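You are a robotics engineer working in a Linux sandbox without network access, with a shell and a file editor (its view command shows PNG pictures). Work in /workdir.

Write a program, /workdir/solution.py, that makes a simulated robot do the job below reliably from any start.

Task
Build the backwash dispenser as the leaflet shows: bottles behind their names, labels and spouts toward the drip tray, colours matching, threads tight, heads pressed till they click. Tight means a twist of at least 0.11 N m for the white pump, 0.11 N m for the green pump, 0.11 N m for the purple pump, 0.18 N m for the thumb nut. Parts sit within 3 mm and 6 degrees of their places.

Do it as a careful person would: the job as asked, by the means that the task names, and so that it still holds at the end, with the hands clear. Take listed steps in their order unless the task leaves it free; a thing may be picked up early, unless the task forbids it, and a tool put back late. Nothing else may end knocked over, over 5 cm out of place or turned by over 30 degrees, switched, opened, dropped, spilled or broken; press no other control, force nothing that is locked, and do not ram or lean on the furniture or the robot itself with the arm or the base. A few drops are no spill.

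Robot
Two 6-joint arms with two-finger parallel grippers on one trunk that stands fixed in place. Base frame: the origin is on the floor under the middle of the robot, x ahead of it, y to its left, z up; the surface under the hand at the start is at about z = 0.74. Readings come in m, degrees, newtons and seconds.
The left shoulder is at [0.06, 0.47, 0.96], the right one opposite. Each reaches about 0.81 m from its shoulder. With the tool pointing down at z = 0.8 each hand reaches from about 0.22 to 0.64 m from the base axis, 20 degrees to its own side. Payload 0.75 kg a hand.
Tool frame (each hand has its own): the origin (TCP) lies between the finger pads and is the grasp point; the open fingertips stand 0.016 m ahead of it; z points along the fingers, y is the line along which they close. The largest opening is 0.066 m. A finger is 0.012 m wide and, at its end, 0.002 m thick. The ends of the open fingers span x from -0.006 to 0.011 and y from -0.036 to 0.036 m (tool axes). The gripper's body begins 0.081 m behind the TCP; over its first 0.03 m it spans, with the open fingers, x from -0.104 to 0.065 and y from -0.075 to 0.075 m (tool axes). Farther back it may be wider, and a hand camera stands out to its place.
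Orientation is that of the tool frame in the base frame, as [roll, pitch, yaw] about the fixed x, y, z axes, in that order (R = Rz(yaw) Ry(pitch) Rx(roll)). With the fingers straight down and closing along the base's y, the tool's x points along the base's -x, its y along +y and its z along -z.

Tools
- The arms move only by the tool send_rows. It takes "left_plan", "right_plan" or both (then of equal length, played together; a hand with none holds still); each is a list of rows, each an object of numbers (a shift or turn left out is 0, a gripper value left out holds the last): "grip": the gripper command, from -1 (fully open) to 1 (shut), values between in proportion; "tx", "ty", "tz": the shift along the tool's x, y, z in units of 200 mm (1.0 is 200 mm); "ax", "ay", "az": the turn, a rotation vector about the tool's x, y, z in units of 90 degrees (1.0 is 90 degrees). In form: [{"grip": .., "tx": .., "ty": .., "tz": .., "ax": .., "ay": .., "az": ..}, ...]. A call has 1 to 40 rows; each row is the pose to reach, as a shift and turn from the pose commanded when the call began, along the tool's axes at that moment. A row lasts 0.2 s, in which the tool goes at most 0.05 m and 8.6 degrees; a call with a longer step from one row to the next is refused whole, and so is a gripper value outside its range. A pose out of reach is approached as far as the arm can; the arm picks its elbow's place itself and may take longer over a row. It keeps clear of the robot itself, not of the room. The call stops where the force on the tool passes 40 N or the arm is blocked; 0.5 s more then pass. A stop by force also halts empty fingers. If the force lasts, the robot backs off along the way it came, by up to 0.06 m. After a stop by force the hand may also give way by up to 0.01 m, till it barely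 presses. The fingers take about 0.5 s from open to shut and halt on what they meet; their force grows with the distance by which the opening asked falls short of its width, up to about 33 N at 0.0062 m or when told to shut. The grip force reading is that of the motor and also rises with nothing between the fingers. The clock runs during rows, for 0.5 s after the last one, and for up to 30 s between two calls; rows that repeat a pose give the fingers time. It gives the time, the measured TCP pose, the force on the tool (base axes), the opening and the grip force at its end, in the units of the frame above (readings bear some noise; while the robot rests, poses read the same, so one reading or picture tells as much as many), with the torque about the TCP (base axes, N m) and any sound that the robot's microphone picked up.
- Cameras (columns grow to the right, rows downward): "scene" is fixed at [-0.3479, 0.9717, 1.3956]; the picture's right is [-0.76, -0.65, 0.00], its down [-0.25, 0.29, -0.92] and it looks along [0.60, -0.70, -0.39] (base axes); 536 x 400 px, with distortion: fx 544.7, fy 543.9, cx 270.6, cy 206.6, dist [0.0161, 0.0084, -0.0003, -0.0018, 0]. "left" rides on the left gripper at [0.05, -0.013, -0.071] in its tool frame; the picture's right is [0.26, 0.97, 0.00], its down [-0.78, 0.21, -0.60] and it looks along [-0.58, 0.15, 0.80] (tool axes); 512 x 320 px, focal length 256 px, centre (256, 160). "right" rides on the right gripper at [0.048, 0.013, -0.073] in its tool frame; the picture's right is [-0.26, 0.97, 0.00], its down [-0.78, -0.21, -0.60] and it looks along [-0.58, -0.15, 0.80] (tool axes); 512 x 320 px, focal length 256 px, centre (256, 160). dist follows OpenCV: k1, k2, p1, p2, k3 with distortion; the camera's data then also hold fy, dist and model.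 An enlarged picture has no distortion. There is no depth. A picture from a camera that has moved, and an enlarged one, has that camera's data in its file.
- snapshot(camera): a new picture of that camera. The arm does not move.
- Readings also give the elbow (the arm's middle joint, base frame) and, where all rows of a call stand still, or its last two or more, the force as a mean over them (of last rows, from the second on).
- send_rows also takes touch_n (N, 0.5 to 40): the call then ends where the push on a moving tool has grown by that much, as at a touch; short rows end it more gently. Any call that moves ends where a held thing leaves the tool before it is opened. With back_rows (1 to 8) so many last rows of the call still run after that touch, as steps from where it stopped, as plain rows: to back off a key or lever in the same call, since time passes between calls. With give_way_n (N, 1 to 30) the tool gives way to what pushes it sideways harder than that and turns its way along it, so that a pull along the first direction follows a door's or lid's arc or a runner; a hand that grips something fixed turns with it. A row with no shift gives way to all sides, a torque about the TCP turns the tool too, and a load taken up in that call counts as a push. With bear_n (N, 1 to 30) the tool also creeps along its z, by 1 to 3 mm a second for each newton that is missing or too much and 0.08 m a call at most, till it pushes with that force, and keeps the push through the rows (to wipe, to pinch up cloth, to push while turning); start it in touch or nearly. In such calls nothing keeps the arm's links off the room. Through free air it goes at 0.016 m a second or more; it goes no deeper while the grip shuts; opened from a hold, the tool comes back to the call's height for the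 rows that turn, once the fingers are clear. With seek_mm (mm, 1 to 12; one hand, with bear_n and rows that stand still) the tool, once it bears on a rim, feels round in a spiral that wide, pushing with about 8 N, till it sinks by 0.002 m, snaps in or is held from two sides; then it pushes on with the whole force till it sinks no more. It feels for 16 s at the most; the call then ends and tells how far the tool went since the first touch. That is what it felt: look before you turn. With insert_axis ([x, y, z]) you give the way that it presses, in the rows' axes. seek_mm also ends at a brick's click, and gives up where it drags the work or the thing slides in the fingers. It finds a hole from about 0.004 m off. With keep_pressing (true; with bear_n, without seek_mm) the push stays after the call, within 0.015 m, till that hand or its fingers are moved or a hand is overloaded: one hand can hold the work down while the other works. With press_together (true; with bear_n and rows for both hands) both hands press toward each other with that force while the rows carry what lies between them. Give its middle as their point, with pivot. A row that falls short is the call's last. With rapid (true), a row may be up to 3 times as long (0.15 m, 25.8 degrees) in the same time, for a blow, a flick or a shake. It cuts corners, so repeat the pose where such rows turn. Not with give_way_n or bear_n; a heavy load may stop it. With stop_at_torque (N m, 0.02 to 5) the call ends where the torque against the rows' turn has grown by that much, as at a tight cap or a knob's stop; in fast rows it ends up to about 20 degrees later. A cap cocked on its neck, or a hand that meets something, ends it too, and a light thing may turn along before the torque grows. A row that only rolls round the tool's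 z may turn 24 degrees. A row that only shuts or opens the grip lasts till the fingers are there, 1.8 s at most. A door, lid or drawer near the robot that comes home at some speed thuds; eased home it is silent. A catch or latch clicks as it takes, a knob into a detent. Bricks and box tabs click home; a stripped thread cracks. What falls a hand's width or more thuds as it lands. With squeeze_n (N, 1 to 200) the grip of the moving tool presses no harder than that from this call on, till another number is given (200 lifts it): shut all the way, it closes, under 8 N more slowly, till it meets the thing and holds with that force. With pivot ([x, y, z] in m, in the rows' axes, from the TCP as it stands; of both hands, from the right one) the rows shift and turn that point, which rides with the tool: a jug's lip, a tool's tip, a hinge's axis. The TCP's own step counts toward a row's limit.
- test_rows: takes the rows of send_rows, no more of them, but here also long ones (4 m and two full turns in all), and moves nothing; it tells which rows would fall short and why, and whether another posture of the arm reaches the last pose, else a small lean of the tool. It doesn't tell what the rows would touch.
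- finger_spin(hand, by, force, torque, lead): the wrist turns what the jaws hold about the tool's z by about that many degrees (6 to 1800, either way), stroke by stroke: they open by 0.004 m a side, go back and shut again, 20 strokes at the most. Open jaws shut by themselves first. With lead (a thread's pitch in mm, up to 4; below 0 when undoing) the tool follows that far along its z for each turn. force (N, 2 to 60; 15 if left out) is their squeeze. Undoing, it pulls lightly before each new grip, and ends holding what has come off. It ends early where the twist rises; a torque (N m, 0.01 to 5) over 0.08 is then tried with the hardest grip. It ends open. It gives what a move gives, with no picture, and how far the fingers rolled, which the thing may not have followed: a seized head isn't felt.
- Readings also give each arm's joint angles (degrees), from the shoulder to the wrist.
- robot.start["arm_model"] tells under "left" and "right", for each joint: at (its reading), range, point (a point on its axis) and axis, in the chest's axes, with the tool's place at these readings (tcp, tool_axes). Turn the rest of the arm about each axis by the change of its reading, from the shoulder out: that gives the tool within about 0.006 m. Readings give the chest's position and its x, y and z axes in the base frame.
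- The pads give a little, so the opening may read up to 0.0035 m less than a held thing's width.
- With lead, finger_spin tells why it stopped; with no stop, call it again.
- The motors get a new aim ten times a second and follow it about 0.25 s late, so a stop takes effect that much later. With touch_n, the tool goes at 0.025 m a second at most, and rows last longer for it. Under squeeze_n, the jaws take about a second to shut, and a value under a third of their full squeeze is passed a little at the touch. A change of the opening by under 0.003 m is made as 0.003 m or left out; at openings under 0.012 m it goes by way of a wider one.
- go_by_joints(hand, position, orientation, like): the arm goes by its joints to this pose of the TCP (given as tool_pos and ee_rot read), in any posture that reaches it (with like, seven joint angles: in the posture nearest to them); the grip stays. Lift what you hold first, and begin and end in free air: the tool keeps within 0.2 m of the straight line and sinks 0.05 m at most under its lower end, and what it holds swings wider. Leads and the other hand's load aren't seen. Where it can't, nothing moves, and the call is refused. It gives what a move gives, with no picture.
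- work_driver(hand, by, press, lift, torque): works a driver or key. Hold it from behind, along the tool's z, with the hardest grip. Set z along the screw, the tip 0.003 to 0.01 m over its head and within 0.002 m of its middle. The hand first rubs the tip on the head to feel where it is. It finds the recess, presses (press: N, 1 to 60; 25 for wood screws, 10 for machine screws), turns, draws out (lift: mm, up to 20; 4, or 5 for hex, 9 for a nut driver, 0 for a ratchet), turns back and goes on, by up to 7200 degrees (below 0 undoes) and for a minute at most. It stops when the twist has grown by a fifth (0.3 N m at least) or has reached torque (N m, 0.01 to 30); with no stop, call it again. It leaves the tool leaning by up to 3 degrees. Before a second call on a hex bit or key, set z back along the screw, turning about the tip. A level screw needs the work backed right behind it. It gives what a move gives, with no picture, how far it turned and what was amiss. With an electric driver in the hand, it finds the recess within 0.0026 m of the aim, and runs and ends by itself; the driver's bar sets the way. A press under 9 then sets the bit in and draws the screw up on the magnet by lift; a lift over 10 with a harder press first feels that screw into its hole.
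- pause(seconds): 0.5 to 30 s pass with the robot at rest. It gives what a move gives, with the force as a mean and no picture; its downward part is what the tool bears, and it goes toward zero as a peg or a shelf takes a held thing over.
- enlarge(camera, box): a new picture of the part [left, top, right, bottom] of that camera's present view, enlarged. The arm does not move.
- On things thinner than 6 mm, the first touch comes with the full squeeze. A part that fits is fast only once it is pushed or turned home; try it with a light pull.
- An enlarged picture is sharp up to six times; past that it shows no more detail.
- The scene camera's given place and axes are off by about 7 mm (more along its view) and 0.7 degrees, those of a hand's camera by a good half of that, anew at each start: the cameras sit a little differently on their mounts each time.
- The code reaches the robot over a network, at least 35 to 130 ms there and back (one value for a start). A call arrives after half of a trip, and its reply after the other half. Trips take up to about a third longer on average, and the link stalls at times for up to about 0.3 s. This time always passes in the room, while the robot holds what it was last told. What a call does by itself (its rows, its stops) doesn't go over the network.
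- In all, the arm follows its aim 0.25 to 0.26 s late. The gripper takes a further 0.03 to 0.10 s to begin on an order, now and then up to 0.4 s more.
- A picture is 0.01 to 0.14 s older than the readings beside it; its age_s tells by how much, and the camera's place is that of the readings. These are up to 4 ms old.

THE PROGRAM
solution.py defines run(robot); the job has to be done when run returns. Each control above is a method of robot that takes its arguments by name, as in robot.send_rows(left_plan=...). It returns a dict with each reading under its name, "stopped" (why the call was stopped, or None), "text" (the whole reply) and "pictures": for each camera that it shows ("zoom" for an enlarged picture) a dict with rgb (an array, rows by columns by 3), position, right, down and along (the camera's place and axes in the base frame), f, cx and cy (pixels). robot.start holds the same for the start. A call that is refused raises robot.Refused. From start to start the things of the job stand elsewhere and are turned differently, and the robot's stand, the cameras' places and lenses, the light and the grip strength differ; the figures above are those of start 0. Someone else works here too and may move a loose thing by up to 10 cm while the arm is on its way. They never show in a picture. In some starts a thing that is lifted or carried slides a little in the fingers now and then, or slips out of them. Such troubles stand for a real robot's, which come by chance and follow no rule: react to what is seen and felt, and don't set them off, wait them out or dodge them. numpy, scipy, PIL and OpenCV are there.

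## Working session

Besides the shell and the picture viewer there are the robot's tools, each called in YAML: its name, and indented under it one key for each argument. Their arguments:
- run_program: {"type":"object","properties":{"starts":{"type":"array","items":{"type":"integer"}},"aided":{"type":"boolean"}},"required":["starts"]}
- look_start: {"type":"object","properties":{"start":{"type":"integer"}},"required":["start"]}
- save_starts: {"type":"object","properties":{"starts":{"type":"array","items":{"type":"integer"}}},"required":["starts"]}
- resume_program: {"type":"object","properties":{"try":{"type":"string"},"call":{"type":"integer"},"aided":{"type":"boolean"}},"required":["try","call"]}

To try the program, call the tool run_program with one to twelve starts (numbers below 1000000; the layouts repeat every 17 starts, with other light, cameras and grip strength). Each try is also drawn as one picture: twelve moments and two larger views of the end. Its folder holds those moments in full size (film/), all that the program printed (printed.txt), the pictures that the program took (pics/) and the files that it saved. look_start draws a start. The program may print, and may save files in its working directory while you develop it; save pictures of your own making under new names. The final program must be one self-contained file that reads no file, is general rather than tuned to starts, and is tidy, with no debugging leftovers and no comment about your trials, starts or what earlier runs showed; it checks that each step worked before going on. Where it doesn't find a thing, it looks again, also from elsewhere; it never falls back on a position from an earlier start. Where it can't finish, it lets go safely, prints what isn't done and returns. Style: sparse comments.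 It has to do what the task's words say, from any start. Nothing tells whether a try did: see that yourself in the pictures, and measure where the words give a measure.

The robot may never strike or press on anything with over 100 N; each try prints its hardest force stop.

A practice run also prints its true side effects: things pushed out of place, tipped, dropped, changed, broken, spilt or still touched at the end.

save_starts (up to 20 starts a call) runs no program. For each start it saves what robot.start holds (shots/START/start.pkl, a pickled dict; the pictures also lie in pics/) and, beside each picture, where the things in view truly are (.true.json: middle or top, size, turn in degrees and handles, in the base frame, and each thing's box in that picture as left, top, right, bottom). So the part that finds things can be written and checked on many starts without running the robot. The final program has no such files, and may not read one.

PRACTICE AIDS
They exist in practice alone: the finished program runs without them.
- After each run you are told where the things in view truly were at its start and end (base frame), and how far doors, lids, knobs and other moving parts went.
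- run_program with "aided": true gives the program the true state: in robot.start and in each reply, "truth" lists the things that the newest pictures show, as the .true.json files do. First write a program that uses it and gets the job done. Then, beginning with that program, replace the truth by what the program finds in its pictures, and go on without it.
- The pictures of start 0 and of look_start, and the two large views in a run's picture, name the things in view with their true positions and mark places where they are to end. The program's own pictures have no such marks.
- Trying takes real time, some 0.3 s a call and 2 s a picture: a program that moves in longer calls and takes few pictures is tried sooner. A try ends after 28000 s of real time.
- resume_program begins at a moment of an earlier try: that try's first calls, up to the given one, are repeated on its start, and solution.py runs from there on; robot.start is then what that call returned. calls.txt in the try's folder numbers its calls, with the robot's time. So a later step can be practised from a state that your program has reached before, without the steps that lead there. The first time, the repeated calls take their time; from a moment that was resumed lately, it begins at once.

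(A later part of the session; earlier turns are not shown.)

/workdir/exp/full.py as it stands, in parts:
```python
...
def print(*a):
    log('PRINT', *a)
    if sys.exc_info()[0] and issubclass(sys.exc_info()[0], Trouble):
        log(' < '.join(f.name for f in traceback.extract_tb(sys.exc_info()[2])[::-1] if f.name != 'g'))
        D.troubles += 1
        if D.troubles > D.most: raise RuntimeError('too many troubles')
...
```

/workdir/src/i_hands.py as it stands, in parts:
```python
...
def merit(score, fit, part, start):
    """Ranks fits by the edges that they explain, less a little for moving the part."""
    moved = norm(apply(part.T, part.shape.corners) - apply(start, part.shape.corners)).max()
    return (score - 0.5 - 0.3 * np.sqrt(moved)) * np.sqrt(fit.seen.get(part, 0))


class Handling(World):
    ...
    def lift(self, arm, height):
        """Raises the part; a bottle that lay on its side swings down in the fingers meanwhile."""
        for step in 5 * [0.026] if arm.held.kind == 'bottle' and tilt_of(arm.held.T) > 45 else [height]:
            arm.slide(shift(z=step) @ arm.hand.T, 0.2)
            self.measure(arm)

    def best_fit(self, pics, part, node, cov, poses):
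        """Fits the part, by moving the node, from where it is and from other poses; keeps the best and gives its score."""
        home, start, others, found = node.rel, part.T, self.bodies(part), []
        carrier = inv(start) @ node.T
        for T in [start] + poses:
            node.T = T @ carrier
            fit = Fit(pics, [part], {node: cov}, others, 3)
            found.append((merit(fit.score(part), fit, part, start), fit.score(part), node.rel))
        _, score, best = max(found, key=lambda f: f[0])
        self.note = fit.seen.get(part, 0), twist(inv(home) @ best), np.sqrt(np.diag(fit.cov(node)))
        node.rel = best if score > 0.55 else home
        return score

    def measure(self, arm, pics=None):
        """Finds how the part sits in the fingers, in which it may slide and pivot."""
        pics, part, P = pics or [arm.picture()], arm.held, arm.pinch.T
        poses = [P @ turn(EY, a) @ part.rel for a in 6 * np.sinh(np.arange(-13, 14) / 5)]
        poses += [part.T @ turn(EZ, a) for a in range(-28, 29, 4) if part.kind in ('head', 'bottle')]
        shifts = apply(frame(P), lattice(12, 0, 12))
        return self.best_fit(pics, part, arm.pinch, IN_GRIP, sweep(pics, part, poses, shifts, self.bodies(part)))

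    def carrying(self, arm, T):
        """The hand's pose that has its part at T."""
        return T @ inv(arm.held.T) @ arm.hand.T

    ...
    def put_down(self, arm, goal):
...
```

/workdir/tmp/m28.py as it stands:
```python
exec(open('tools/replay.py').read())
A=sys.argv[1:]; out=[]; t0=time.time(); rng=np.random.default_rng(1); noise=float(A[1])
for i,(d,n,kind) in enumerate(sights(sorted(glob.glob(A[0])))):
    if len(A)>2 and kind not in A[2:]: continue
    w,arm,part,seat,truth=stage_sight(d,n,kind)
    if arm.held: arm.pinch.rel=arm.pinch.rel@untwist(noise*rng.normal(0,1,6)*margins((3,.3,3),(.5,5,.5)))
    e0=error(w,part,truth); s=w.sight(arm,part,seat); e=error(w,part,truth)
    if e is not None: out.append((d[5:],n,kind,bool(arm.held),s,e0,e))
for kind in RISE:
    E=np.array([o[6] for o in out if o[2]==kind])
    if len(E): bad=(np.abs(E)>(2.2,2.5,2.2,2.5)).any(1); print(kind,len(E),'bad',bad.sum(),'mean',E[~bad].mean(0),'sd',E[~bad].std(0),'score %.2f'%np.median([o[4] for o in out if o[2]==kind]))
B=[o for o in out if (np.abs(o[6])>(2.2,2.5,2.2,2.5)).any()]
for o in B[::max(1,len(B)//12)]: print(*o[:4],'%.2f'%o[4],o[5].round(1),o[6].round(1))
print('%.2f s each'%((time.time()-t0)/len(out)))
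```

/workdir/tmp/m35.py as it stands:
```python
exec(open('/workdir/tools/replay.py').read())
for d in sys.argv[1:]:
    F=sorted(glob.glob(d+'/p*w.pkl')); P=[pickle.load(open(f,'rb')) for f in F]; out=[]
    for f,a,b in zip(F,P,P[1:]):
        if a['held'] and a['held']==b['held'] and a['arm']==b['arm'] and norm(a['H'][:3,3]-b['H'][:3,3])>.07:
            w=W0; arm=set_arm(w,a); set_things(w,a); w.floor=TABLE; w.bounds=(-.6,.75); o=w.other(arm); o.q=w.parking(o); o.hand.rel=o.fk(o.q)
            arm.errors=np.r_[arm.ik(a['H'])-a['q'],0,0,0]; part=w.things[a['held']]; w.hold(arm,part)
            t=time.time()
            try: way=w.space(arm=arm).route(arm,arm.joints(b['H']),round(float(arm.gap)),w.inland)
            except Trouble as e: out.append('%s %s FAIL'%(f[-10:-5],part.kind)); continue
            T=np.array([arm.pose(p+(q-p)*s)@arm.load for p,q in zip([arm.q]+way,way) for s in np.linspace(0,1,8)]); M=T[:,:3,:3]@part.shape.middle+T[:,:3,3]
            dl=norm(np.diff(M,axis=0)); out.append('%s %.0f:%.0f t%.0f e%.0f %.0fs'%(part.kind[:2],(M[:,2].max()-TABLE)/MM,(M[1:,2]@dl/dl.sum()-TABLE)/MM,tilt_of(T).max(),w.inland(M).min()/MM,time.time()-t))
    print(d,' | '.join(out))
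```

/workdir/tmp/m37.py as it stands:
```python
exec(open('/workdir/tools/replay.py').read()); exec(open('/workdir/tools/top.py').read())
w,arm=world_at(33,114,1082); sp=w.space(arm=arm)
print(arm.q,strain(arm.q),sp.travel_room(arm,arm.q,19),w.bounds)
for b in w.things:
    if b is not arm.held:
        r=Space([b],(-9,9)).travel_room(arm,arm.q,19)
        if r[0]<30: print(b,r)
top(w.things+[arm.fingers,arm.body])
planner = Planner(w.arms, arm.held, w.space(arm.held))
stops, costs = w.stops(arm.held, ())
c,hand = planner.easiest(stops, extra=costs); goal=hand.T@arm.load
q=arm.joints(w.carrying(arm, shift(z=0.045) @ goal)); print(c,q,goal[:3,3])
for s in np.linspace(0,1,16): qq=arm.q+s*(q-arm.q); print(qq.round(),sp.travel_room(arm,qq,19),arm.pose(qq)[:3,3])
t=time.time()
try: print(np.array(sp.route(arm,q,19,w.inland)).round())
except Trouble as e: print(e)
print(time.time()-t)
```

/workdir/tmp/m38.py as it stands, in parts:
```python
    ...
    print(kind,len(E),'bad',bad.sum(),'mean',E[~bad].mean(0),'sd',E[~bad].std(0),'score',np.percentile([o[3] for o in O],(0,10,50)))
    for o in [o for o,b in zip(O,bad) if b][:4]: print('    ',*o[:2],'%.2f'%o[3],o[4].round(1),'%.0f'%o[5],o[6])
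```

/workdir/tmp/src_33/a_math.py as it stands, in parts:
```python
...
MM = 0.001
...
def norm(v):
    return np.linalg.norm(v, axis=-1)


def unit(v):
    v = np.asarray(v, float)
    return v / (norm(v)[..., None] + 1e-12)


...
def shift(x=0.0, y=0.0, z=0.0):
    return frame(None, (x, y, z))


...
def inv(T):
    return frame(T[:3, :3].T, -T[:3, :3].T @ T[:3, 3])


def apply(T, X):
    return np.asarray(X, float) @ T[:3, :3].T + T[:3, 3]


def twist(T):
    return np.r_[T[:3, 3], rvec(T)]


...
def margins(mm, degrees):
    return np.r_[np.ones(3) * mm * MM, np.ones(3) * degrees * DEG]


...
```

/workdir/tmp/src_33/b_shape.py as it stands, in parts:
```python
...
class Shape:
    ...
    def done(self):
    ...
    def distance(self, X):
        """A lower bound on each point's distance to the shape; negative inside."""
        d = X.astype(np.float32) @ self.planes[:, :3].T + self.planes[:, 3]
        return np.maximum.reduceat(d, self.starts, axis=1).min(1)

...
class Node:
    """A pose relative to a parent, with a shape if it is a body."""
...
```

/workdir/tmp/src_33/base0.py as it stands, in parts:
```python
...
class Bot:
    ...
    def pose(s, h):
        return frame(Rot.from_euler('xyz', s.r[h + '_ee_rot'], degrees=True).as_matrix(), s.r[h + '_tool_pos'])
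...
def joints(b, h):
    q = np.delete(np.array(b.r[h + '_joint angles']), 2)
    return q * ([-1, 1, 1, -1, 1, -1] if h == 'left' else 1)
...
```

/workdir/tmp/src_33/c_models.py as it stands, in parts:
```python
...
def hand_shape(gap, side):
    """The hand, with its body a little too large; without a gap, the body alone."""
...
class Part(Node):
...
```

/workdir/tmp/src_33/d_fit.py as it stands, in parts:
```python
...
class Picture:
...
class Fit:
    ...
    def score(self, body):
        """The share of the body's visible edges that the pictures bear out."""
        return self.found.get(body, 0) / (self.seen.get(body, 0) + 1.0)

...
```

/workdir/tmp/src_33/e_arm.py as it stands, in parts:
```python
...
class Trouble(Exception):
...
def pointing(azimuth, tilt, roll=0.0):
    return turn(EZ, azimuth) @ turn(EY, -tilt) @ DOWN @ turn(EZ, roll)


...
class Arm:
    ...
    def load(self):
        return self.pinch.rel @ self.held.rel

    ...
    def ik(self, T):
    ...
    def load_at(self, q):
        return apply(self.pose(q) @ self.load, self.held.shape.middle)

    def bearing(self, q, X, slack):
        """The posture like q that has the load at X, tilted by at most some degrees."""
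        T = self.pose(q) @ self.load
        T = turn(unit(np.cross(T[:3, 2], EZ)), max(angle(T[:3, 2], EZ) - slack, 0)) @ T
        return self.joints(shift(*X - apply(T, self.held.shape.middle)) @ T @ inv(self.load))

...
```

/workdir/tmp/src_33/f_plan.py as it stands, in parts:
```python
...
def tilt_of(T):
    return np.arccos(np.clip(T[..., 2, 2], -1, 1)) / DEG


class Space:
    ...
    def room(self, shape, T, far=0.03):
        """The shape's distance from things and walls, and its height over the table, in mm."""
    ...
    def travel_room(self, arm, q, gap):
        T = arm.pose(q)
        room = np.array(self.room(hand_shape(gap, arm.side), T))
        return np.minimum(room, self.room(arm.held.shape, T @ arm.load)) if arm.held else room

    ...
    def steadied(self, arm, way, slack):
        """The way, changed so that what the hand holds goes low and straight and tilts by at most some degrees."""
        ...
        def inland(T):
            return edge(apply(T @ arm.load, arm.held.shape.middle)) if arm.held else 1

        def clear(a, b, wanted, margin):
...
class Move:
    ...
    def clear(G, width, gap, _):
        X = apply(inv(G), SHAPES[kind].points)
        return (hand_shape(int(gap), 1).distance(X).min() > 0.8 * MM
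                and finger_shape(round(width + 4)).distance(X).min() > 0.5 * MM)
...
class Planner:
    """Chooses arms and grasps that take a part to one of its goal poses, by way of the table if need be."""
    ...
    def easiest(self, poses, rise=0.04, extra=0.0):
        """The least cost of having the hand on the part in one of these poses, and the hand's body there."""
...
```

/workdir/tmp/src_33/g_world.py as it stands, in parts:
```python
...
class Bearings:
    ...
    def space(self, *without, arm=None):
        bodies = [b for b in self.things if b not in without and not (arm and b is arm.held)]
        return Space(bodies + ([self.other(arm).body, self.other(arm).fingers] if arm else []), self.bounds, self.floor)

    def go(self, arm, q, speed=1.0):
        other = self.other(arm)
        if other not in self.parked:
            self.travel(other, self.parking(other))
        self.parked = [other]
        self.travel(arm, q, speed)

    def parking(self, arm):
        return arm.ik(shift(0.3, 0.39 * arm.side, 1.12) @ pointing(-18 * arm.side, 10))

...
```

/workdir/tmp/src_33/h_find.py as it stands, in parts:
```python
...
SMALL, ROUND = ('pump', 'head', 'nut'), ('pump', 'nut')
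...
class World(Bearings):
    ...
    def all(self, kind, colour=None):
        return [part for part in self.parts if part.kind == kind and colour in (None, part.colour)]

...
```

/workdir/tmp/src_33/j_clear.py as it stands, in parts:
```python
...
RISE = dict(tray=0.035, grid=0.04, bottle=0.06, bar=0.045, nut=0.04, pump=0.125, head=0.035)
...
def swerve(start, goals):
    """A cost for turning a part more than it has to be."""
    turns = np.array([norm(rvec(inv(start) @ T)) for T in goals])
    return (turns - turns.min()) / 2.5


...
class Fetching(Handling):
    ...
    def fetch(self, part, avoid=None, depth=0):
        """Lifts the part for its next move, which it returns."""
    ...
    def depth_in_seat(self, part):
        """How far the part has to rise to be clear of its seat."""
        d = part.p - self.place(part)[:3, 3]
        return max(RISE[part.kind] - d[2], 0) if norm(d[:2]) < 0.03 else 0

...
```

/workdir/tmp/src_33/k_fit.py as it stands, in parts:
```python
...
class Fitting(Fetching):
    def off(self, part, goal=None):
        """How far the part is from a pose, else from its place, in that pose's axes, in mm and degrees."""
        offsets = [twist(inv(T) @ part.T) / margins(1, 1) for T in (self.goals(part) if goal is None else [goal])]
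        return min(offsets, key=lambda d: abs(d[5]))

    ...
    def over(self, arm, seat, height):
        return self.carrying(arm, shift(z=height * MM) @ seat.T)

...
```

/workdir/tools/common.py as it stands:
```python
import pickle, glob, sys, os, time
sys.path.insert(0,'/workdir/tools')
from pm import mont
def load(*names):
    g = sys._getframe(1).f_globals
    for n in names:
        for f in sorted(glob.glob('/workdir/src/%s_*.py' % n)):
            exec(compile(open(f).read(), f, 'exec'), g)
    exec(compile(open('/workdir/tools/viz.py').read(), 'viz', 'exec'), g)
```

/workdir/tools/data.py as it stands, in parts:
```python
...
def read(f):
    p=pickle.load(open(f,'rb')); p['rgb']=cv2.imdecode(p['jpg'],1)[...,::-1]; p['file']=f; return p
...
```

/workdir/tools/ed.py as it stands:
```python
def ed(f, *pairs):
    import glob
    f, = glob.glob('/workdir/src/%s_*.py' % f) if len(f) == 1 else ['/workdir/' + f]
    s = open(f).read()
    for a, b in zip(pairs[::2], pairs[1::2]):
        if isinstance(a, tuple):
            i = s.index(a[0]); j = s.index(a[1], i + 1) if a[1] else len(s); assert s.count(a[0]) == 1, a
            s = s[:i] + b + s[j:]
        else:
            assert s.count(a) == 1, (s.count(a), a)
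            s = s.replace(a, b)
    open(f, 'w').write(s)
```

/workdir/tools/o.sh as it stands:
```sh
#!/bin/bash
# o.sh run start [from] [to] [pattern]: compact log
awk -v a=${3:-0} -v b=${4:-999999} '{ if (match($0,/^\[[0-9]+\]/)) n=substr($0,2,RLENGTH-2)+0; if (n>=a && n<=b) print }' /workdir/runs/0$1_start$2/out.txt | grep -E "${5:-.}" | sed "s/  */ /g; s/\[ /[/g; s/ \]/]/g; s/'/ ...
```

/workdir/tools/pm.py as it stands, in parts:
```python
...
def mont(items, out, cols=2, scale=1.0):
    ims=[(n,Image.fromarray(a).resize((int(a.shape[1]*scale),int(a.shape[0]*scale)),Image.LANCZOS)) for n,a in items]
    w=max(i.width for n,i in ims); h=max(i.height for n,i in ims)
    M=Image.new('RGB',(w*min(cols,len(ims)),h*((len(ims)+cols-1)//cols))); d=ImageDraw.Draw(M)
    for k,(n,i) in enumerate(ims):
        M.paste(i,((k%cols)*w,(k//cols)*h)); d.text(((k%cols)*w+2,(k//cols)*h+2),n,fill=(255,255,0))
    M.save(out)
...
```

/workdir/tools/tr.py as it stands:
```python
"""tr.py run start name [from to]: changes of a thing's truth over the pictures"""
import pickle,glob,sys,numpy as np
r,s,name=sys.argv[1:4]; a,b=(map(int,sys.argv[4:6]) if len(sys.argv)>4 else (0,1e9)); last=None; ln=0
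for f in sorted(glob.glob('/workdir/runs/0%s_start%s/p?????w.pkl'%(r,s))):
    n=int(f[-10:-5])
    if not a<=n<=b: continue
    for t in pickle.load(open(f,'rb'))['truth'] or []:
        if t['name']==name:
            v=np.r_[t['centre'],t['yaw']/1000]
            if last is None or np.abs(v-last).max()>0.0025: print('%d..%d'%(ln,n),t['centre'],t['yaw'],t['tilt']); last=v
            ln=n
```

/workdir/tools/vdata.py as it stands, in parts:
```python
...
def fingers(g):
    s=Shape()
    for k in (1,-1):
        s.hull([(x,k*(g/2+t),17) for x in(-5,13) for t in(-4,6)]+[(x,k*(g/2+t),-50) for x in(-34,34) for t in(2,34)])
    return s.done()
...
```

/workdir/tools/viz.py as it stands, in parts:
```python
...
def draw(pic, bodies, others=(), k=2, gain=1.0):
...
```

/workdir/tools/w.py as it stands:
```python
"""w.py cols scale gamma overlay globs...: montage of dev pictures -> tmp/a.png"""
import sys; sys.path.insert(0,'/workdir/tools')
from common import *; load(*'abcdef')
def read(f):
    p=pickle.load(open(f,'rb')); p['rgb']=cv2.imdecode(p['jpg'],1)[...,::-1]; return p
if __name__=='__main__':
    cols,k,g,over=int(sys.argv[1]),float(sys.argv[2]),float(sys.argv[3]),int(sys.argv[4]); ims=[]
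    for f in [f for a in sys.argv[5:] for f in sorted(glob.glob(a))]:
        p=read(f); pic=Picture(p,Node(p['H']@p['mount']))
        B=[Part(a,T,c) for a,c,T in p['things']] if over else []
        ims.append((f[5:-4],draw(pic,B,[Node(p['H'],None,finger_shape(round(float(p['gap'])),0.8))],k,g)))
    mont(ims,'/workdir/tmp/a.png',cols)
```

```bash
cd /workdir && cat > tmp/ed42.py <<'E'
from ed import ed
ed('i', '''            found.append((merit(fit.score(part), fit, part, start), fit.score(part), node.rel))''',
'''            found.append((merit(fit.score(part) + 0.04 * (T is start), fit, part, start), fit.score(part), node.rel))''')
ed('tmp/m38.py', "if b][:4]", "if b][:0]")
E
PYTHONPATH=tools python tmp/ed42.py; export OMP_NUM_THREADS=1; (python tmp/m38.py 'runs/03[23]_*' 0 > tmp/o1.txt 2>&1 & python tmp/m38.py 'runs/03[23]_*' 1 > tmp/o2.txt 2>&1; wait); cut -c1-20 tmp/o1.txt tmp/o2.txt | tr '\n' ';';  (python tmp/m28.py 'runs/033_start10[458]' 0 > tmp/o1.txt 2>&1 & python tmp/m28.py 'runs/033_start11[458]' 0 > tmp/o2.txt 2>&1; wait); cat tmp/o1.txt tmp/o2.txt
```

```text
tray 18 bad 0 mean [;grid 20 bad 1 mean [;bottle 71 bad 3 mean;bar 18 bad 0 mean [-;nut 49 bad 0 mean [-;pump 63 bad 3 mean [;head 76 bad 1 mean [;tray 18 bad 5 mean [;grid 20 bad 2 mean [;bottle 71 bad 5 mean;bar 18 bad 0 mean [ ;nut 49 bad 11 mean [;pump 63 bad 5 mean [;head 76 bad 5 mean [;tray 12 bad 0 mean [ 0.05 -0.08 -0.5   0.17] sd [0.44 0.56 0.76 0.84] score 0.92
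grid 25 bad 2 mean [ 0.1  -0.1   0.22  0.12] sd [0.31 0.56 0.75 1.12] score 0.83
bottle 41 bad 0 mean [ 0.2   0.25 -0.12  0.07] sd [0.6  0.75 0.41 0.42] score 0.92
bar 12 bad 0 mean [ 0.03  0.13 -0.05 -0.02] sd [0.69 0.64 0.49 0.66] score 0.93
nut 24 bad 5 mean [ 0.47  0.58 -0.02  0.18] sd [0.58 0.55 0.47 0.72] score 0.91
pump 42 bad 10 mean [ 0.23  0.38 -0.07  0.32] sd [0.61 1.08 0.53 0.54] score 0.88
head 41 bad 1 mean [-0.42  0.44  0.49  0.21] sd [0.64 0.77 0.28 0.39] score 0.87
033_start104 1048 pump True 0.93 [ 3.9 -0.9 -1.4 -1.3] [ 3.2  1.  -0.7  0.5]
033_start104 1053 pump True 0.92 [ 2.7  0.8 -0.3  0.1] [ 2.7  1.  -0.5  0.4]
033_start104 1057 pump True 0.93 [ 3.5  0.7 -1.1  0.2] [ 3.6  0.7 -1.2  0.1]
033_start104 1061 pump True 0.90 [ 3.5  0.2 -1.2 -0.5] [ 2.7  0.5 -1.7 -0.8]
033_start104 1085 pump True 0.89 [0.1 0.9 0.3 0.2] [3.1 1.4 0.9 2.7]
033_start104 1093 pump False 0.94 [4.3 1.5 0.9 2.9] [-1.5  3.1  0.1  1.6]
033_start104 1217 pump True 0.87 [ 1.8  1.9 -1.8 -0.2] [-0.   3.9 -0.3  0.1]
033_start104 1221 pump True 0.88 [ 0.5  3.2 -0.4  0.3] [ 1.2  4.2 -0.3  0.2]
033_start104 1225 pump True 0.87 [ 0.5  4.7 -0.4  0.2] [ 0.5  5.  -0.3  0.2]
033_start104 1262 pump False 0.83 [2.9 2.8 0.2 1.6] [ 0.5  2.9 -0.2  1.2]
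033_start104 1569 head False 0.76 [-1.   1.   0.4  0.5] [ 5.   6.8 -2.9  1.3]
033_start105 236 grid False 0.83 [ 0.4 -0.1  1.6  0.7] [ 0.3 -1.6 -2.2 -0.1]
033_start105 379 grid False 0.80 [ 0.9 -0.3  1.9  2.7] [0.2 0.2 0.2 2.8]
033_start105 700 nut True 0.87 [ 0.3 -0.2 -2.4 -3.3] [-0.3 -0.5 -0.2 -4.5]
033_start105 704 nut True 0.95 [-0.9 -0.4 -1.  -3.7] [ 0.8 -0.5  0.2  6.8]
033_start105 751 nut True 0.86 [-0.4 -0.8 -1.1  0.8] [ 0.  -1.1  1.1  4. ]
033_start105 773 nut True 0.85 [-1.5 -1.  -1.6  0.7] [-2.1 -2.  -2.2 12.4]
033_start105 781 nut False 0.85 [-1.6 -1.1 -2.1 13.1] [-1.5 -0.5 -3.6  2.3]
0.73 s each
tray 12 bad 4 mean [-0.37 -0.18 -0.84  0.22] sd [0.29 0.81 0.55 1.01] score 0.91
grid 18 bad 7 mean [-0.32 -0.17 -0.05  0.13] sd [0.41 0.44 0.35 1.03] score 0.81
bottle 38 bad 0 mean [-0.07  0.07 -0.1   0.14] sd [0.52 0.63 0.36 0.4 ] score 0.94
bar 12 bad 0 mean [ 0.36  0.16 -0.17  0.16] sd [0.59 0.25 0.29 0.66] score 0.93
nut 24 bad 5 mean [0.2  0.46 0.06 0.69] sd [0.76 0.43 0.42 0.79] score 0.91
pump 49 bad 0 mean [ 0.09  0.24 -0.26  0.01] sd [0.69 0.62 0.38 0.48] score 0.90
head 43 bad 8 mean [ 0.08 -0.19 -0.03  0.08] sd [0.44 0.63 0.35 0.47] score 0.85
033_start115 275 tray False 0.90 [-0.3 -2.4  1.2  1.2] [-0.2 -2.6  0.2  1.3]
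033_start115 298 grid True 0.64 [ -4.7  17.  -14.5  -2.9] [ -4.4  22.  -20.8  -1.1]
033_start115 318 grid False 0.81 [ -4.6  14.4 -11.1   1.6] [-1.2 10.8  0.2 -2.4]
033_start115 336 grid False 0.81 [-1.2  5.2  2.1 -2. ] [-0.9  3.2  0.7 -1.9]
033_start115 654 nut True 0.91 [ 0.5 -0.9 -1.9 -5.1] [-0.1  0.2  0.3 -3.2]
033_start115 1458 head True 0.81 [-2.5 -3.1 -0.9 -0.5] [ 1.5 -2.9 -0.2 -0.6]
033_start115 1570 head False 0.59 [-0.   0.7  0.3  0.1] [-5.1 -8.  -4.3 -0. ]
033_start115 1576 head False 0.66 [-0.   0.7  0.3  0.1] [-4.6 -6.9 -8.1  0.2]
033_start115 1585 head False 0.50 [-0.   0.7  0.3  0.1] [ -4.9 -11.2  -7.7  -0.2]
033_start118 122 tray True 0.83 [ 0.7 -0.3 -3.8  4.5] [ 0.7 -0.3 -4.2  3.4]
033_start118 138 tray True 0.94 [ 0.5  0.4 -2.6 -3.9] [ 0.5  0.5 -2.9 -0.5]
033_start118 429 nut True 0.90 [ 0.8 -0.2  0.4 -3.8] [ 0.6 -0.3  0.5 -3.2]
0.72 s each
```

```bash
cd /workdir && W=130 tools/o.sh 33 115 1560 1639 | grep -v "measure\|find_stand\|track\|sink\|checkp" | head -30; python tools/w.py 3 0.95 0.8 1 'runs/033_start115/p0156[89]?.pkl' 'runs/033_start115/p01570?.pkl'  'runs/033_start104/p0156[789]?.pkl'
```

```text
[1560] sight [-0.16 0.04 0.57 1.09 0.1 -0.47] sc 0.84 F [4.5 -2.7 -0.7] err [-0. 0.7 0.3] tilt 1
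[1560] STEP install (white head,) True ([0.552, 0.139, 0.901], [0.892, 0.911], -88.0, 1) clock 2303.1 real 2581
[1560] STEP push_home (white head,) True ([0.552, 0.139, 0.901], [0.892, 0.911], -88.0, 1) clock 2303.1 real 2581
[1560] STEP aim (white head,) True ([0.552, 0.139, 0.901], [0.892, 0.911], -88.0, 1) clock 2303.1 real 2581
[1567] sight [-5.5 -8.28 1.43 -0.25 0.77 -75.21] sc 0.41 F [1.6 -2. 1.2] err [-5.6 -9.1 1.7] tilt 0
[1570] sight [-0.16 -0.58 0.9 -0.46 -0.15 -0.02] sc 0.93 F [1.6 -2. 1.2] err [-0.4 -0.9 0.5] tilt 1
[1573] sight [0.36 0.45 -0.11 0.68 0.17 20.] sc 0.93 F [1.6 -2. 1.2] err [-0.2 0. 0.1] tilt 0
[1576] sight [0.07 0.19 -0.12 1.52 0.69 -0.] sc 0.95 F [1.6 -2. 1.2] err [-0.1 0.9 -0.1] tilt 0
[1579] sight [-0.79 -0.38 0.66 0.01 0.24 0.12] sc 0.87 F [1.6 -2. 1.2] err [-1.1 -0.3 0.4] tilt 0
[1582] sight [0.33 0.07 0.32 -0.04 0.09 0.] sc 0.78 F [1.6 -2. 1.2] err [-0.5 -0.5 0.4] tilt 0
[1585] sight [0.67 5.55 -1.21 1.48 0.36 0.] sc 0.91 F [1.6 -2. 1.2] err [0.1 5.7 -1.1] tilt 0
[1588] sight [-3.7 -2.87 -6.35 0.01 -0.39 6.05] sc 0.58 F [1.6 -2. 1.2] err [-3.6 -6. -6.8] tilt 1
[1597] sight [-0.42 0.2 0.23 -0.72 0.15 4.79] sc 0.97 F [-1.7 2.2 -0.2] err [-0.3 -0.1 0.5] tilt 0
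[1597] examine (True, nut)
[1606] sight [-0.1 -0.1 0.02 0.03 -0.14 -3.27] sc 0.97 F [0.3 -1. 1.5] err [-0. -0.6 0.1] tilt 0
[1606] examine (True, green pump)
[1615] sight [0.11 0.26 1.09 0.77 -0.17 -0.23] sc 0.84 F [0.1 -1.2 -0.4] err [-0.5 -0.8 0.7] tilt 1
[1615] examine (True, white head)
[1615] STEP review True () clock 2365.3 real 2633
[1619] recheck (True, holder, False, [613. -376.8 740.] yaw 0.5 tilt 0.1)
[1626] take (True, holder, gap 7.7 of 7.4, [0.61 -0.53 0.24] mm [0.08 0.14 0.27] deg)
[1629] haul ([-0.4 -3.23 -0.43] mm [0.04 0.63 1.54] deg, ([-2. , 0.2, -1.8]), np.float64(7.7))
[1635] recheck (True, holder, False, [597.7 -250.5 740.] yaw 8.9 tilt 0.0)
[1635] drag ([597.7 -250.5 740.] yaw 8.9 tilt 0.0, [600.2 -254.3 740.] yaw 10.9 tilt 0.1)
[1635] STEP return_holder True () clock 2414.5 real 2660
[1639] STEP rest True () clock 2424.4 real 2664
[1639] end: real 2664 s, cpu 204 s, clock 2424.4
```

View /workdir/tmp/a.png

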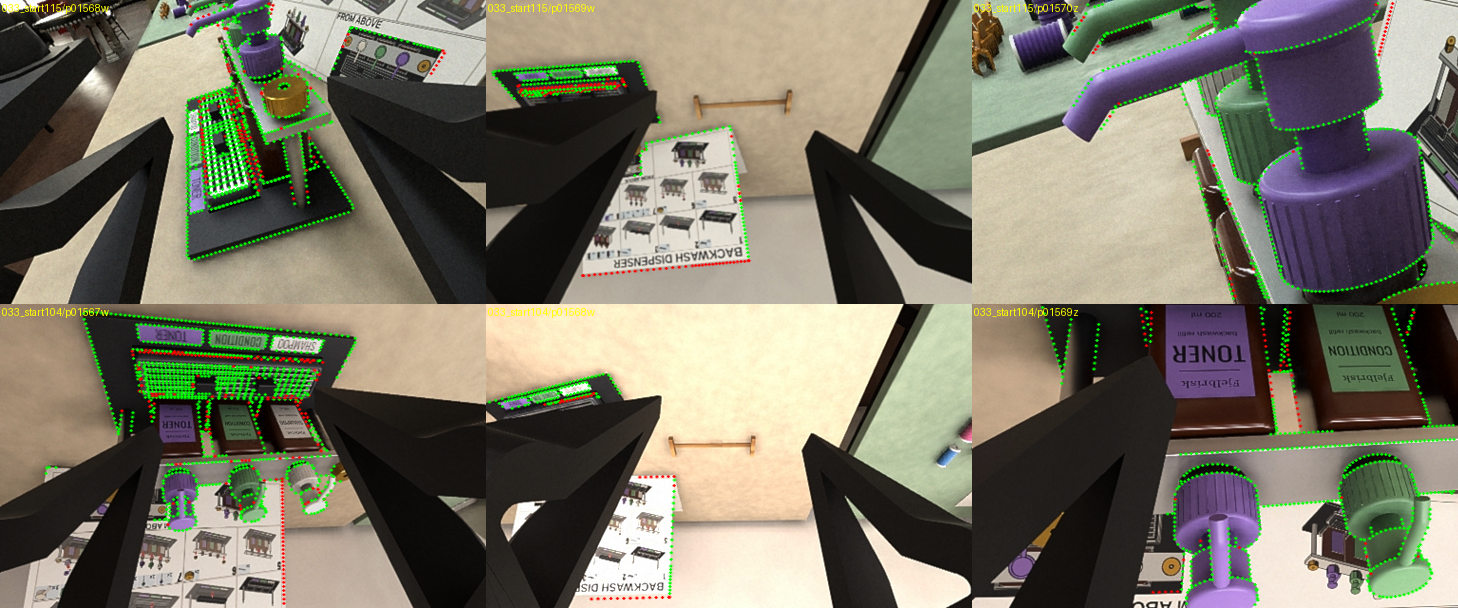

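```bash
cd /workdir && cat > tmp/m39.py <<'E'
exec(open('/workdir/tools/replay.py').read())
C=[]
for f in sorted(glob.glob('runs/03[23]_*/p00[0-3]??z.pkl')):
    p=pickle.load(open(f,'rb')); G=[T for k,c,T in p['things'] if k=='grid']
    if not G: continue
    for e in (-.098,.098):
        Cm=p['H']@p['mount']; c=apply(inv(Cm)@G[0],(0,e,.008)); u=c[:2]/c[2]*p['f']+(p['cx'],p['cy'])
        if c[2]>0 and 90<u[0]<420 and 80<u[1]<240: C.append((p['f']/c[2],f,u,unit(apply(inv(G[0]),Cm[:3,3])-(0,e,0))*(1,np.sign(e),1)))
C.sort(key=lambda c:-c[0]); ims=[]; seen=set()
for s,f,u,d in C:
    if f[:-12] in seen or len(ims)>7: continue
    seen.add(f[:-12]); p=read(f); pic=Picture(p,Node(p['H']@p['mount'])); k=7000/s
    im=draw(pic,[Part(a,T,c) for a,c,T in p['things'] if a=='grid' and len(ims)%2],[],k,0.6); x,y=(u*k).astype(int); im=np.pad(np.asarray(im),((200,200),(200,200),(0,0)))
    ims.append((f[9:-4],im[y+30:y+370,x+30:x+370])); print(f,s,d)
mont(ims,'tmp/a.png',4)
E
python tmp/m39.py
```

```text
runs/032_start95/p00247z.pkl 4106.620248998752 [-0.01  0.74  0.68]
runs/032_start97/p00311z.pkl 4056.081793330446 [-0.05  0.72  0.69]
runs/033_start114/p00217z.pkl 4045.7807937474113 [-0.06  0.74  0.67]
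runs/033_start116/p00219z.pkl 3989.7884138516624 [0.1  0.72 0.68]
runs/033_start108/p00183z.pkl 3934.624864577589 [0.07 0.71 0.7 ]
runs/033_start105/p00372z.pkl 3597.7121879760343 [0.03 0.73 0.68]
runs/032_start89/p00099z.pkl 3286.6612271752842 [0.25 0.28 0.93]
runs/032_start87/p00199z.pkl 3285.010601648272 [-0.48  0.58  0.66]
```

View /workdir/tmp/a.png

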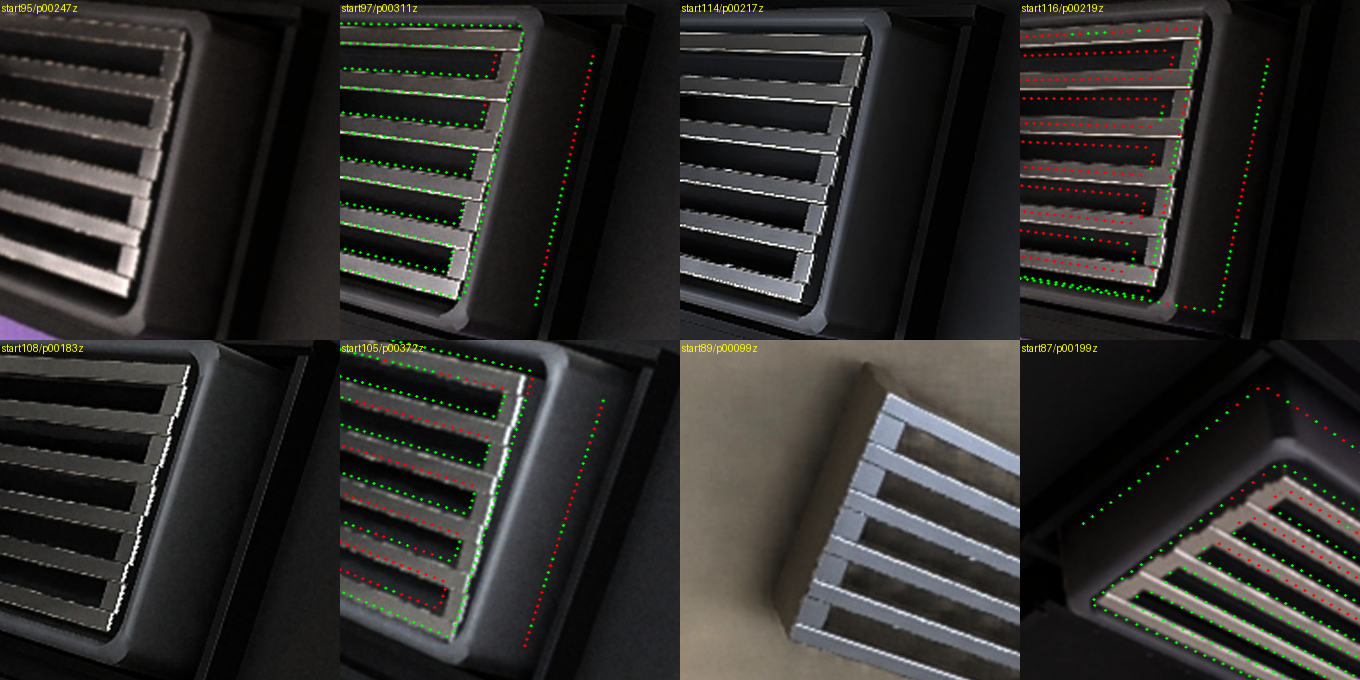

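```bash
cd /workdir && python tools/tr.py 33 105 'drip tray' 170 400;  python tools/tr.py 33 105 'dispenser stand' 170 400; python tools/tr.py 33 105 'drip grid' 190 260; cat > tmp/ed43.py <<'E'
from ed import ed
ed('e', '''class Arm:
''', '''def possible(Q):
    return ((Q > (-90, -55, 28, -175, 8, -175)) & (Q < (90, 69, 152, 175, 122, 175))).all()


class Arm:
''')
ed('f', '''"""The shape's distance from things and walls, and its height over the table, in mm."""''', '''"""The shape's distance from things, from walls and from the table, in mm."""''',
('''        d = min(shape.distance(X).min() if len(X) else far, far, *walls)''', '''    def hand_room'''),
'''        return np.minimum([shape.distance(X).min() if len(X) else far, min(walls), lo[2] - self.floor], far) / MM

''',
'''            things, table = self.room(hand_shape(gap, arm.side), T)
            self.known[key] = min(things, table + 3)
''', '''            self.known[key] = min(self.room(hand_shape(gap, arm.side), T) + (0, 0, 3))
''',
'''np.array(self.room(hand_shape(gap, arm.side), T))''', '''self.room(hand_shape(gap, arm.side), T)''',
('''        chance = np.random.default_rng(0)
        for _ in range(200):''', '''    def low_ways'''), '''
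    def maze(self, arm, goal, clear, slack):
        """Grows trees of free steps from both ends till they meet, and cuts the corners of that way."""
        chance, trees = np.random.default_rng(), ([[arm.q]], [[goal]])
        for k in range(1200):
            ours, theirs = trees[k % 2], trees[1 - k % 2]
            aim = chance.dirichlet(np.ones(3)) @ (arm.q, goal, arm.parking) + chance.normal(0, 8 * STRIDE)
            way = min(ours, key=lambda way: norm((way[-1] - aim) / STRIDE)) if k % 4 < 2 else ours[chance.integers(len(ours))]
            q = way[-1] + unit(unit((aim - way[-1]) / STRIDE) + chance.normal(0, 0.4, 6)) * STRIDE * chance.uniform(1, 8)
            q = arm.bearing(q, arm.load_at(q), slack / 2) if slack < 180 else q
            if possible(q) and clear(way[-1], q):
                ours.append(way + [q])
                back = min(theirs, key=lambda way: norm((way[-1] - q) / STRIDE))
                if clear(q, back[-1]):
                    way = ours[-1] + back[::-1] if k % 2 == 0 else back + ours[-1][::-1]
                    for i in range(len(way) - 2, 0, -1):
                        if clear(way[i - 1], way[i + 1]):
                            del way[i]
                    return way[1:]

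''',
('''        Q = np.array(out[1:-1])''', '''    def route'''), '''        return out[1:-1] + way[-1:] if possible(np.array(out[1:-1])) and np.abs(np.diff(out, axis=0)).max() < 70 else None

''',
('''        def clear(a, b, wanted, margin):''', '''        raise Trouble(f'the {arm.name} arm finds no free way')'''),
'''        def clear(a, b):
            n = int(np.abs((b - a) / STRIDE).max() * max(8 / wanted, 1)) + 1
            for s in sorted(range(1, n + 1), key=lambda i: -(i & -i)):
                q = a + (b - a) * s / n
                T = arm.pose(q)
                need = np.min([room + (wanted - room) * min(norm(T[:3, 3] - p) / 0.1, 1) for p, room in ends], axis=0)
                if (inland(T) < margin or (self.travel_room(arm, q, gap) < need).any()
                        or arm.held and tilt_of(T @ arm.load) > slacks[-1] + 15):
                    return False
            return True
        slacks, margin = [180], min(0.13, *map(inland, poses)) - 0.02
        if arm.held and max(tilt_of(T @ arm.load) for T in poses) < 25:
            slacks = [10, 30] + [180] * (arm.held.kind != 'bottle')
        stages = [(self.low_ways, 16, margin), (self.ways, 25, margin), (self.ways, 10, margin), (self.ways, 10, -1)]
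        for source, wanted, margin in stages[not arm.held:]:
            for plain in source(arm, goal):
                ways = [self.steadied(arm, plain, slack) for slack in slacks] if arm.held else []
                for way in filter(None, ways + [plain] * (180 in slacks and source == self.ways)):
                    if all(clear(a, b) for a, b in zip([arm.q] + way, way)):
                        return way
        for wanted in (15, 8, 3):
            if way := self.maze(arm, goal, clear, slacks[-1]):
                return way
''',
'''MAKESHIFT = 2 ''', '''STRIDE = np.array([1.5, 1.5, 2, 4, 4, 6])       # degrees of each joint that move the hand about as far
MAKESHIFT = 2 ''')
ed('e', '''        self.errors = np.zeros(9)
''', '''        self.parking = self.ik(shift(0.3, 0.39 * self.side, 1.12) @ pointing(-18 * self.side, 10))
        self.errors = np.zeros(9)
''')
ed('g', ('''    def parking(self, arm):''', '''    def travel'''), '')
ed('i', ('''    def put_down(self, arm, goal):''', '''        H = self.carrying(arm, goal)'''), '''    def put_down(self, arm, goal):
''')
ed('j', ('''    def lay_down(''', None), '''    def carry(self, arm, goal, grasp, rise, choice):
        """Takes the held part to some height over the goal, or over another of a choice if it has slid in the fingers."""
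        for attempt in range(3):
            if goal is None or (np.abs(twist(grasp @ arm.load)) > margins(6, 6)).any():
                goals, costs = choice()
                cost, hand = Planner(self.arms, arm.held, self.space(arm.held)).easiest(goals, rise, costs + swerve(arm.held.T, goals))
                if cost > 40:
                    return None
                goal, grasp = hand.T @ arm.load, inv(arm.load)
            elif attempt:
                break
            self.go(arm, arm.joints(self.carrying(arm, shift(z=rise) @ goal)), 0.7)
            self.measure(arm)
        return goal

    def lay_down(self, arm, goal=None, grasp=None, avoid=()):
        part = arm.held
        lying = tilt_of(part.T if goal is None else goal) > 45 and part.kind in ('bottle', *SMALL)
        for sideways in (lying, lying, not lying and part.kind in SMALL):
            goal = self.carry(arm, goal, grasp, 0.04, lambda: self.stops(part, avoid, sideways))
            if goal is not None:
                return self.put_down(arm, goal)
        raise Trouble(f'the {part} cannot be put down')

    def set_aside(self, part, avoid, depth=0):
        move = self.fetch(part, avoid, depth)
        self.lay_down(move.arm, move.goal, move.grasp, avoid)

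    def bring(self, part):
        """Gets the part over its seat; gives the arm that holds it and its goal."""
        for _ in range(6):
            move = self.fetch(part)
            if not move.then:
                move.goal = self.carry(move.arm, move.goal, move.grasp, RISE[part.kind], lambda: (self.goals(part), 0))
                if move.goal is not None:
                    return move.arm, move.goal
            self.lay_down(move.arm, move.goal, move.grasp)
        raise Trouble(f'no grasp takes the {part} to its place')
''')
ed('k', '''        move = self.bring(part)
        arm, seat = move.arm, self.seat(part, move.goal)
        self.go(arm, arm.joints(self.over(arm, seat, RISE[part.kind] / MM)), 0.7)
        self.measure(arm)
''', '''        arm, goal = self.bring(part)
        seat = self.seat(part, goal)
''',
'''            if shown and heights.max() < inside:''', '''            if shown and heights.max() < inside and norm(self.off(part, seat.T)[:2]) < 4.5:''')
ed('l', '''            self.lift(arm, self.depth_in_seat(part) + 0.005)
            return self.lay_down(arm, arm.origin)
''', '''            self.attempt(self.lift, arm, self.depth_in_seat(part) + 0.005)
            return self.lay_down(arm)
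''',
('''    def persist(''', '''    def agenda'''), '''    def attempt(self, step, *arguments):
        try:
            step(*arguments)
            return True
        except Trouble as trouble:
            print(f'Trouble: {trouble}.')
            return False

    def persist(self, step, *arguments):
        """Does a step, and does it again after a trouble; tells whether it got done."""
        for _ in range(5):
            if self.attempt(step, *arguments):
                return True
            if not all(any(self.attempt(self.free_hand, arm) for _ in range(3)) for arm in self.arms):
                break
        return False

''')
ed('i', '''arm.held, arm.origin, arm.width = part, None if part.fallen else part.T, arm.gap''', '''arm.held, arm.width = part, arm.gap''')
ed('e', '''self.held, self.origin, self.width, self.casts, self.astray = None, None, 0, [], False''', '''self.held, self.width, self.casts, self.astray = None, 0, [], False''')
E
PYTHONPATH=tools python tmp/ed43.py; sed -i -E 's/(self|w)\.parking\((\w+)\)/\2.parking/g' src/[a-z]_*.py exp/dev.py tools/replay.py tmp/m38.py tmp/m35.py; python tmp/m37.py | tail -8
```

```text
0..174 [0.505, -0.029, 0.761] -93.0 0
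0..174 [0.529, -0.031, 0.804] -93.0 0
0..190 [0.508, -0.032, 0.806] 87.0 2
191..194 [0.506, -0.031, 0.796] 87.0 2
195..227 [0.505, -0.037, 0.773] 87.0 1
[ 19.  35.  97.  58.  38. -98.] [29.54 30.   30.  ] [ 0.51 -0.2   0.81]
[  19.   33.  102.   62.   39. -106.] [30. 30. 30.] [ 0.49 -0.2   0.81]
[  20.   31.  106.   67.   40. -113.] [30. 30. 30.] [ 0.47 -0.2   0.82]
[  20.   29.  111.   71.   40. -121.] [30. 30. 30.] [ 0.45 -0.2   0.82]
[[  15.   57.   42.   17.   31.    8.]
 [  17.   26.   86.   40.   52. -107.]
 [  20.   29.  111.   71.   40. -121.]]
0.6505303382873535
```

```bash
cd /workdir && cat > tmp/ed44.py <<'E'
from ed import ed
ed('i', '''arm.held, arm.width = part, arm.gap''', '''arm.held, arm.width = part, arm.gap
        arm.origin = None if part.fallen else part.T, inv(arm.load)''')
ed('e', '''self.held, self.width, self.casts, self.astray = None, 0, [], False''', '''self.held, self.origin, self.width, self.casts, self.astray = None, None, 0, [], False''')
ed('l', '''return self.lay_down(arm)''', '''return self.lay_down(arm, *arm.origin)''')
ed('j', ('''                cost, hand = Planner(self.arms, arm.held''', '''            elif attempt'''), '''                planner, ease = Planner(self.arms, arm.held, self.space(arm.held)), shift(z=5 * MM)
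                cost, hand = planner.easiest(ease @ goals, rise - 5 * MM, costs + swerve(arm.held.T, goals))
                if cost > 40:
                    return None
                goal, grasp = inv(ease) @ hand.T @ arm.load, inv(arm.load)
''')
E
PYTHONPATH=tools python tmp/ed44.py; sed -n 1,75p src/b_shape.py | grep -n "def \|class " ; sed -n '/^class Node/,$p' src/b_shape.py; sed -n '/^def stand_shape/,/^def tray/p;/^def holder_shape/,/^def finger_shape/p' src/c_models.py
```

```text
8:class Shape:
14:    def __init__(self):
17:    def paint(self, tint, x, y, z):
21:    def hull(self, points):
24:    def box(self, x, y, z):
27:    def rod(self, a, b, ra, rb=None, outline=1.0, pol=0):
36:    def drum(self, z0, z1, r0, r1=None, at=(0, 0), **kw):
39:    def curve(self, points, tangents, out, radius, pol, weight):
45:    def count(self, length):
48:    def edge(self, a, b, out, radius=0.0, pol=0, weight=1.0):
55:    def ring(self, z, r, at=(0, 0), up=0.0, radius=0.0, pol=0, weight=1.0):
62:    def rect(self, x, y, z, up=0.0, radius=0.0, pol=0, weight=1.0, trim=0.5):
69:    def uprights(self, x, y, z, radius=0.0, pol=0, weight=1.0):
74:    def block(self, x, y, z, radius=0.0, pol=0, weight=1.0, foot=0.5):
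class Node:
    """A pose relative to a parent, with a shape if it is a body."""

    def __init__(self, rel, parent=None, shape=None, eye=None):
        self.rel, self.parent, self.shape, self.colour = rel, parent, shape, None
        self.eye = eye      # a camera that the body carries, and hides nothing from

    @property
    def T(self):
        return self.rel if self.parent is None else self.parent.T @ self.rel

    @T.setter
    def T(self, T):
        self.rel = T if self.parent is None else inv(self.parent.T) @ T

    @property
    def p(self):
        return self.T[:3, 3]

    @property
    def middle(self):
        return apply(self.T, self.shape.middle)

    @property
    def tints(self):
        return np.where(self.shape.tints == OWN, TINTS.get(self.colour, 0), self.shape.tints)

    def attach(self, parent):
        T = self.T
        self.parent = parent
        self.T = T

    def chain(self):
        return [self] + (self.parent.chain() if self.parent else [])

def stand_shape(s):
    s.block(pm(75.85), pm(145.7), (3.7, PLATE), 1.1, pol=1)
    pockets = [(TRAY_X, 0, 23.8, 106.8, 18.3)]
    for y in (-PITCH, 0, PITCH):
        s.rect((-72.3, -55.65), pm(31.4, y), 12.6, pol=-1)
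        pockets.append((ROW, y, 27.65, 27.65, 21.2))
    for x, y, width, length, z in pockets:
        s.rect(pm(width, x), pm(length, y), z - 2.6, weight=0.25)
        s.rect(*s.walls(pm(width, x), pm(length, y), (PLATE, z), 2, 2.6), z, weight=0.25)
    for y in (-POST, POST):
        s.drum(PLATE, BAR_Z, 6.3, at=(ROW, y))
        s.ring(BAR_Z, 6.3, (ROW, y), 1)
        s.drum(BAR_Z, STUD_TOP - 1.5, 2.95, at=(ROW, y))
        s.ring(STUD_TOP, 2.6, (ROW, y), 1, 1.5)


def bottle_shape(s, label):
    s.paint(AMBER, (-14, 0, 14), (-14, 0, 14), 90)
    s.hull([(a * x, b * y, z) for a in (-1, 1) for b in (-1, 1) for w, z in ((26, 0), (26, 92), (22, 96))
            for x, y in ((w, w - 4), (w - 4, w))])
    s.uprights(pm(26.05), pm(26.05), (3, 92), 8.8)
    s.rect(pm(26), pm(26), 0, -1, 3.2, trim=6)
    s.rect(pm(26), pm(26), 94.2, 1, 3.2, trim=6)
    s.drum(96, 124, 12.3)
    s.ring(124, 12.3, up=1)
    s.ring(124, 8.8, pol=1)
    for k, z in ((-1, 17.5), (1, 77.8)) if label else ():
        s.edge((-26, k * 18.3, 17.5), (-26, k * 18.3, 77.8), (0, k, 0), pol=-1)
        s.edge((-26, -18, z), (-26, 18, z), (0, 0, k), pol=-1)


def bar_shape(s):
    s.paint(WHITE, pm(11), (-138, -115, -95, -35, 35, 95, 115, 138), 7)
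    s.block(pm(21), pm(144), (0, 8))
    for y, r in ((-PITCH, 13.3), (0, 13.3), (PITCH, 13.3), (-POST, 3.4), (POST, 3.4)):
        s.ring(8, r, (0, y))


def tray_shape(s):
def holder_shape(s):
    s.paint(WOOD, pm(11), pm(31), 109)
    s.paint(WOOD, 0, pm(91), (35, 80))
    s.block(pm(35), pm(95), (0, 9.3), weight=0.6)
    s.block(pm(21.8), pm(94.3), (105.2, 113))
    for y in (pm(3.7, -90.6), pm(3.7, 90.6)):
        s.box(pm(21.8), y, (9.3, 105.2))
        s.uprights(pm(21.8), y, (9.3, 105.2))
    for y in (-62, 0, 62):
        s.ring(113, 8.3, (0, y))


def rest_shape(s):
    s.box(pm(8), pm(105), (0, 12))
    for y in (-99, 99):
        s.box(pm(30), pm(6, y), (0, 14))


def leaflet_shape(s):
    s.paint(WHITE, 8, (-190, -15, 20, 190), 14)
    s.hull([(x, y, z) for y in pm(210) for x, z in ((0, 0), (193, 0), (153, 265))])
    up = apply(turn(EY, -60), EX)
    for across, along, pol in ((pm(210), (0, 306), -1), ((-168, -35), (12, 79), 1)):
        for k, y, v in zip((-1, 1), across, along):
            s.edge(y * EY + along[0] * up, y * EY + along[1] * up, k * EY, pol=pol)
            s.edge(across[0] * EY + v * up, across[1] * EY + v * up, k * up, pol=pol)


@functools.lru_cache
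def finger_shape(gap, grow=0.0):
```

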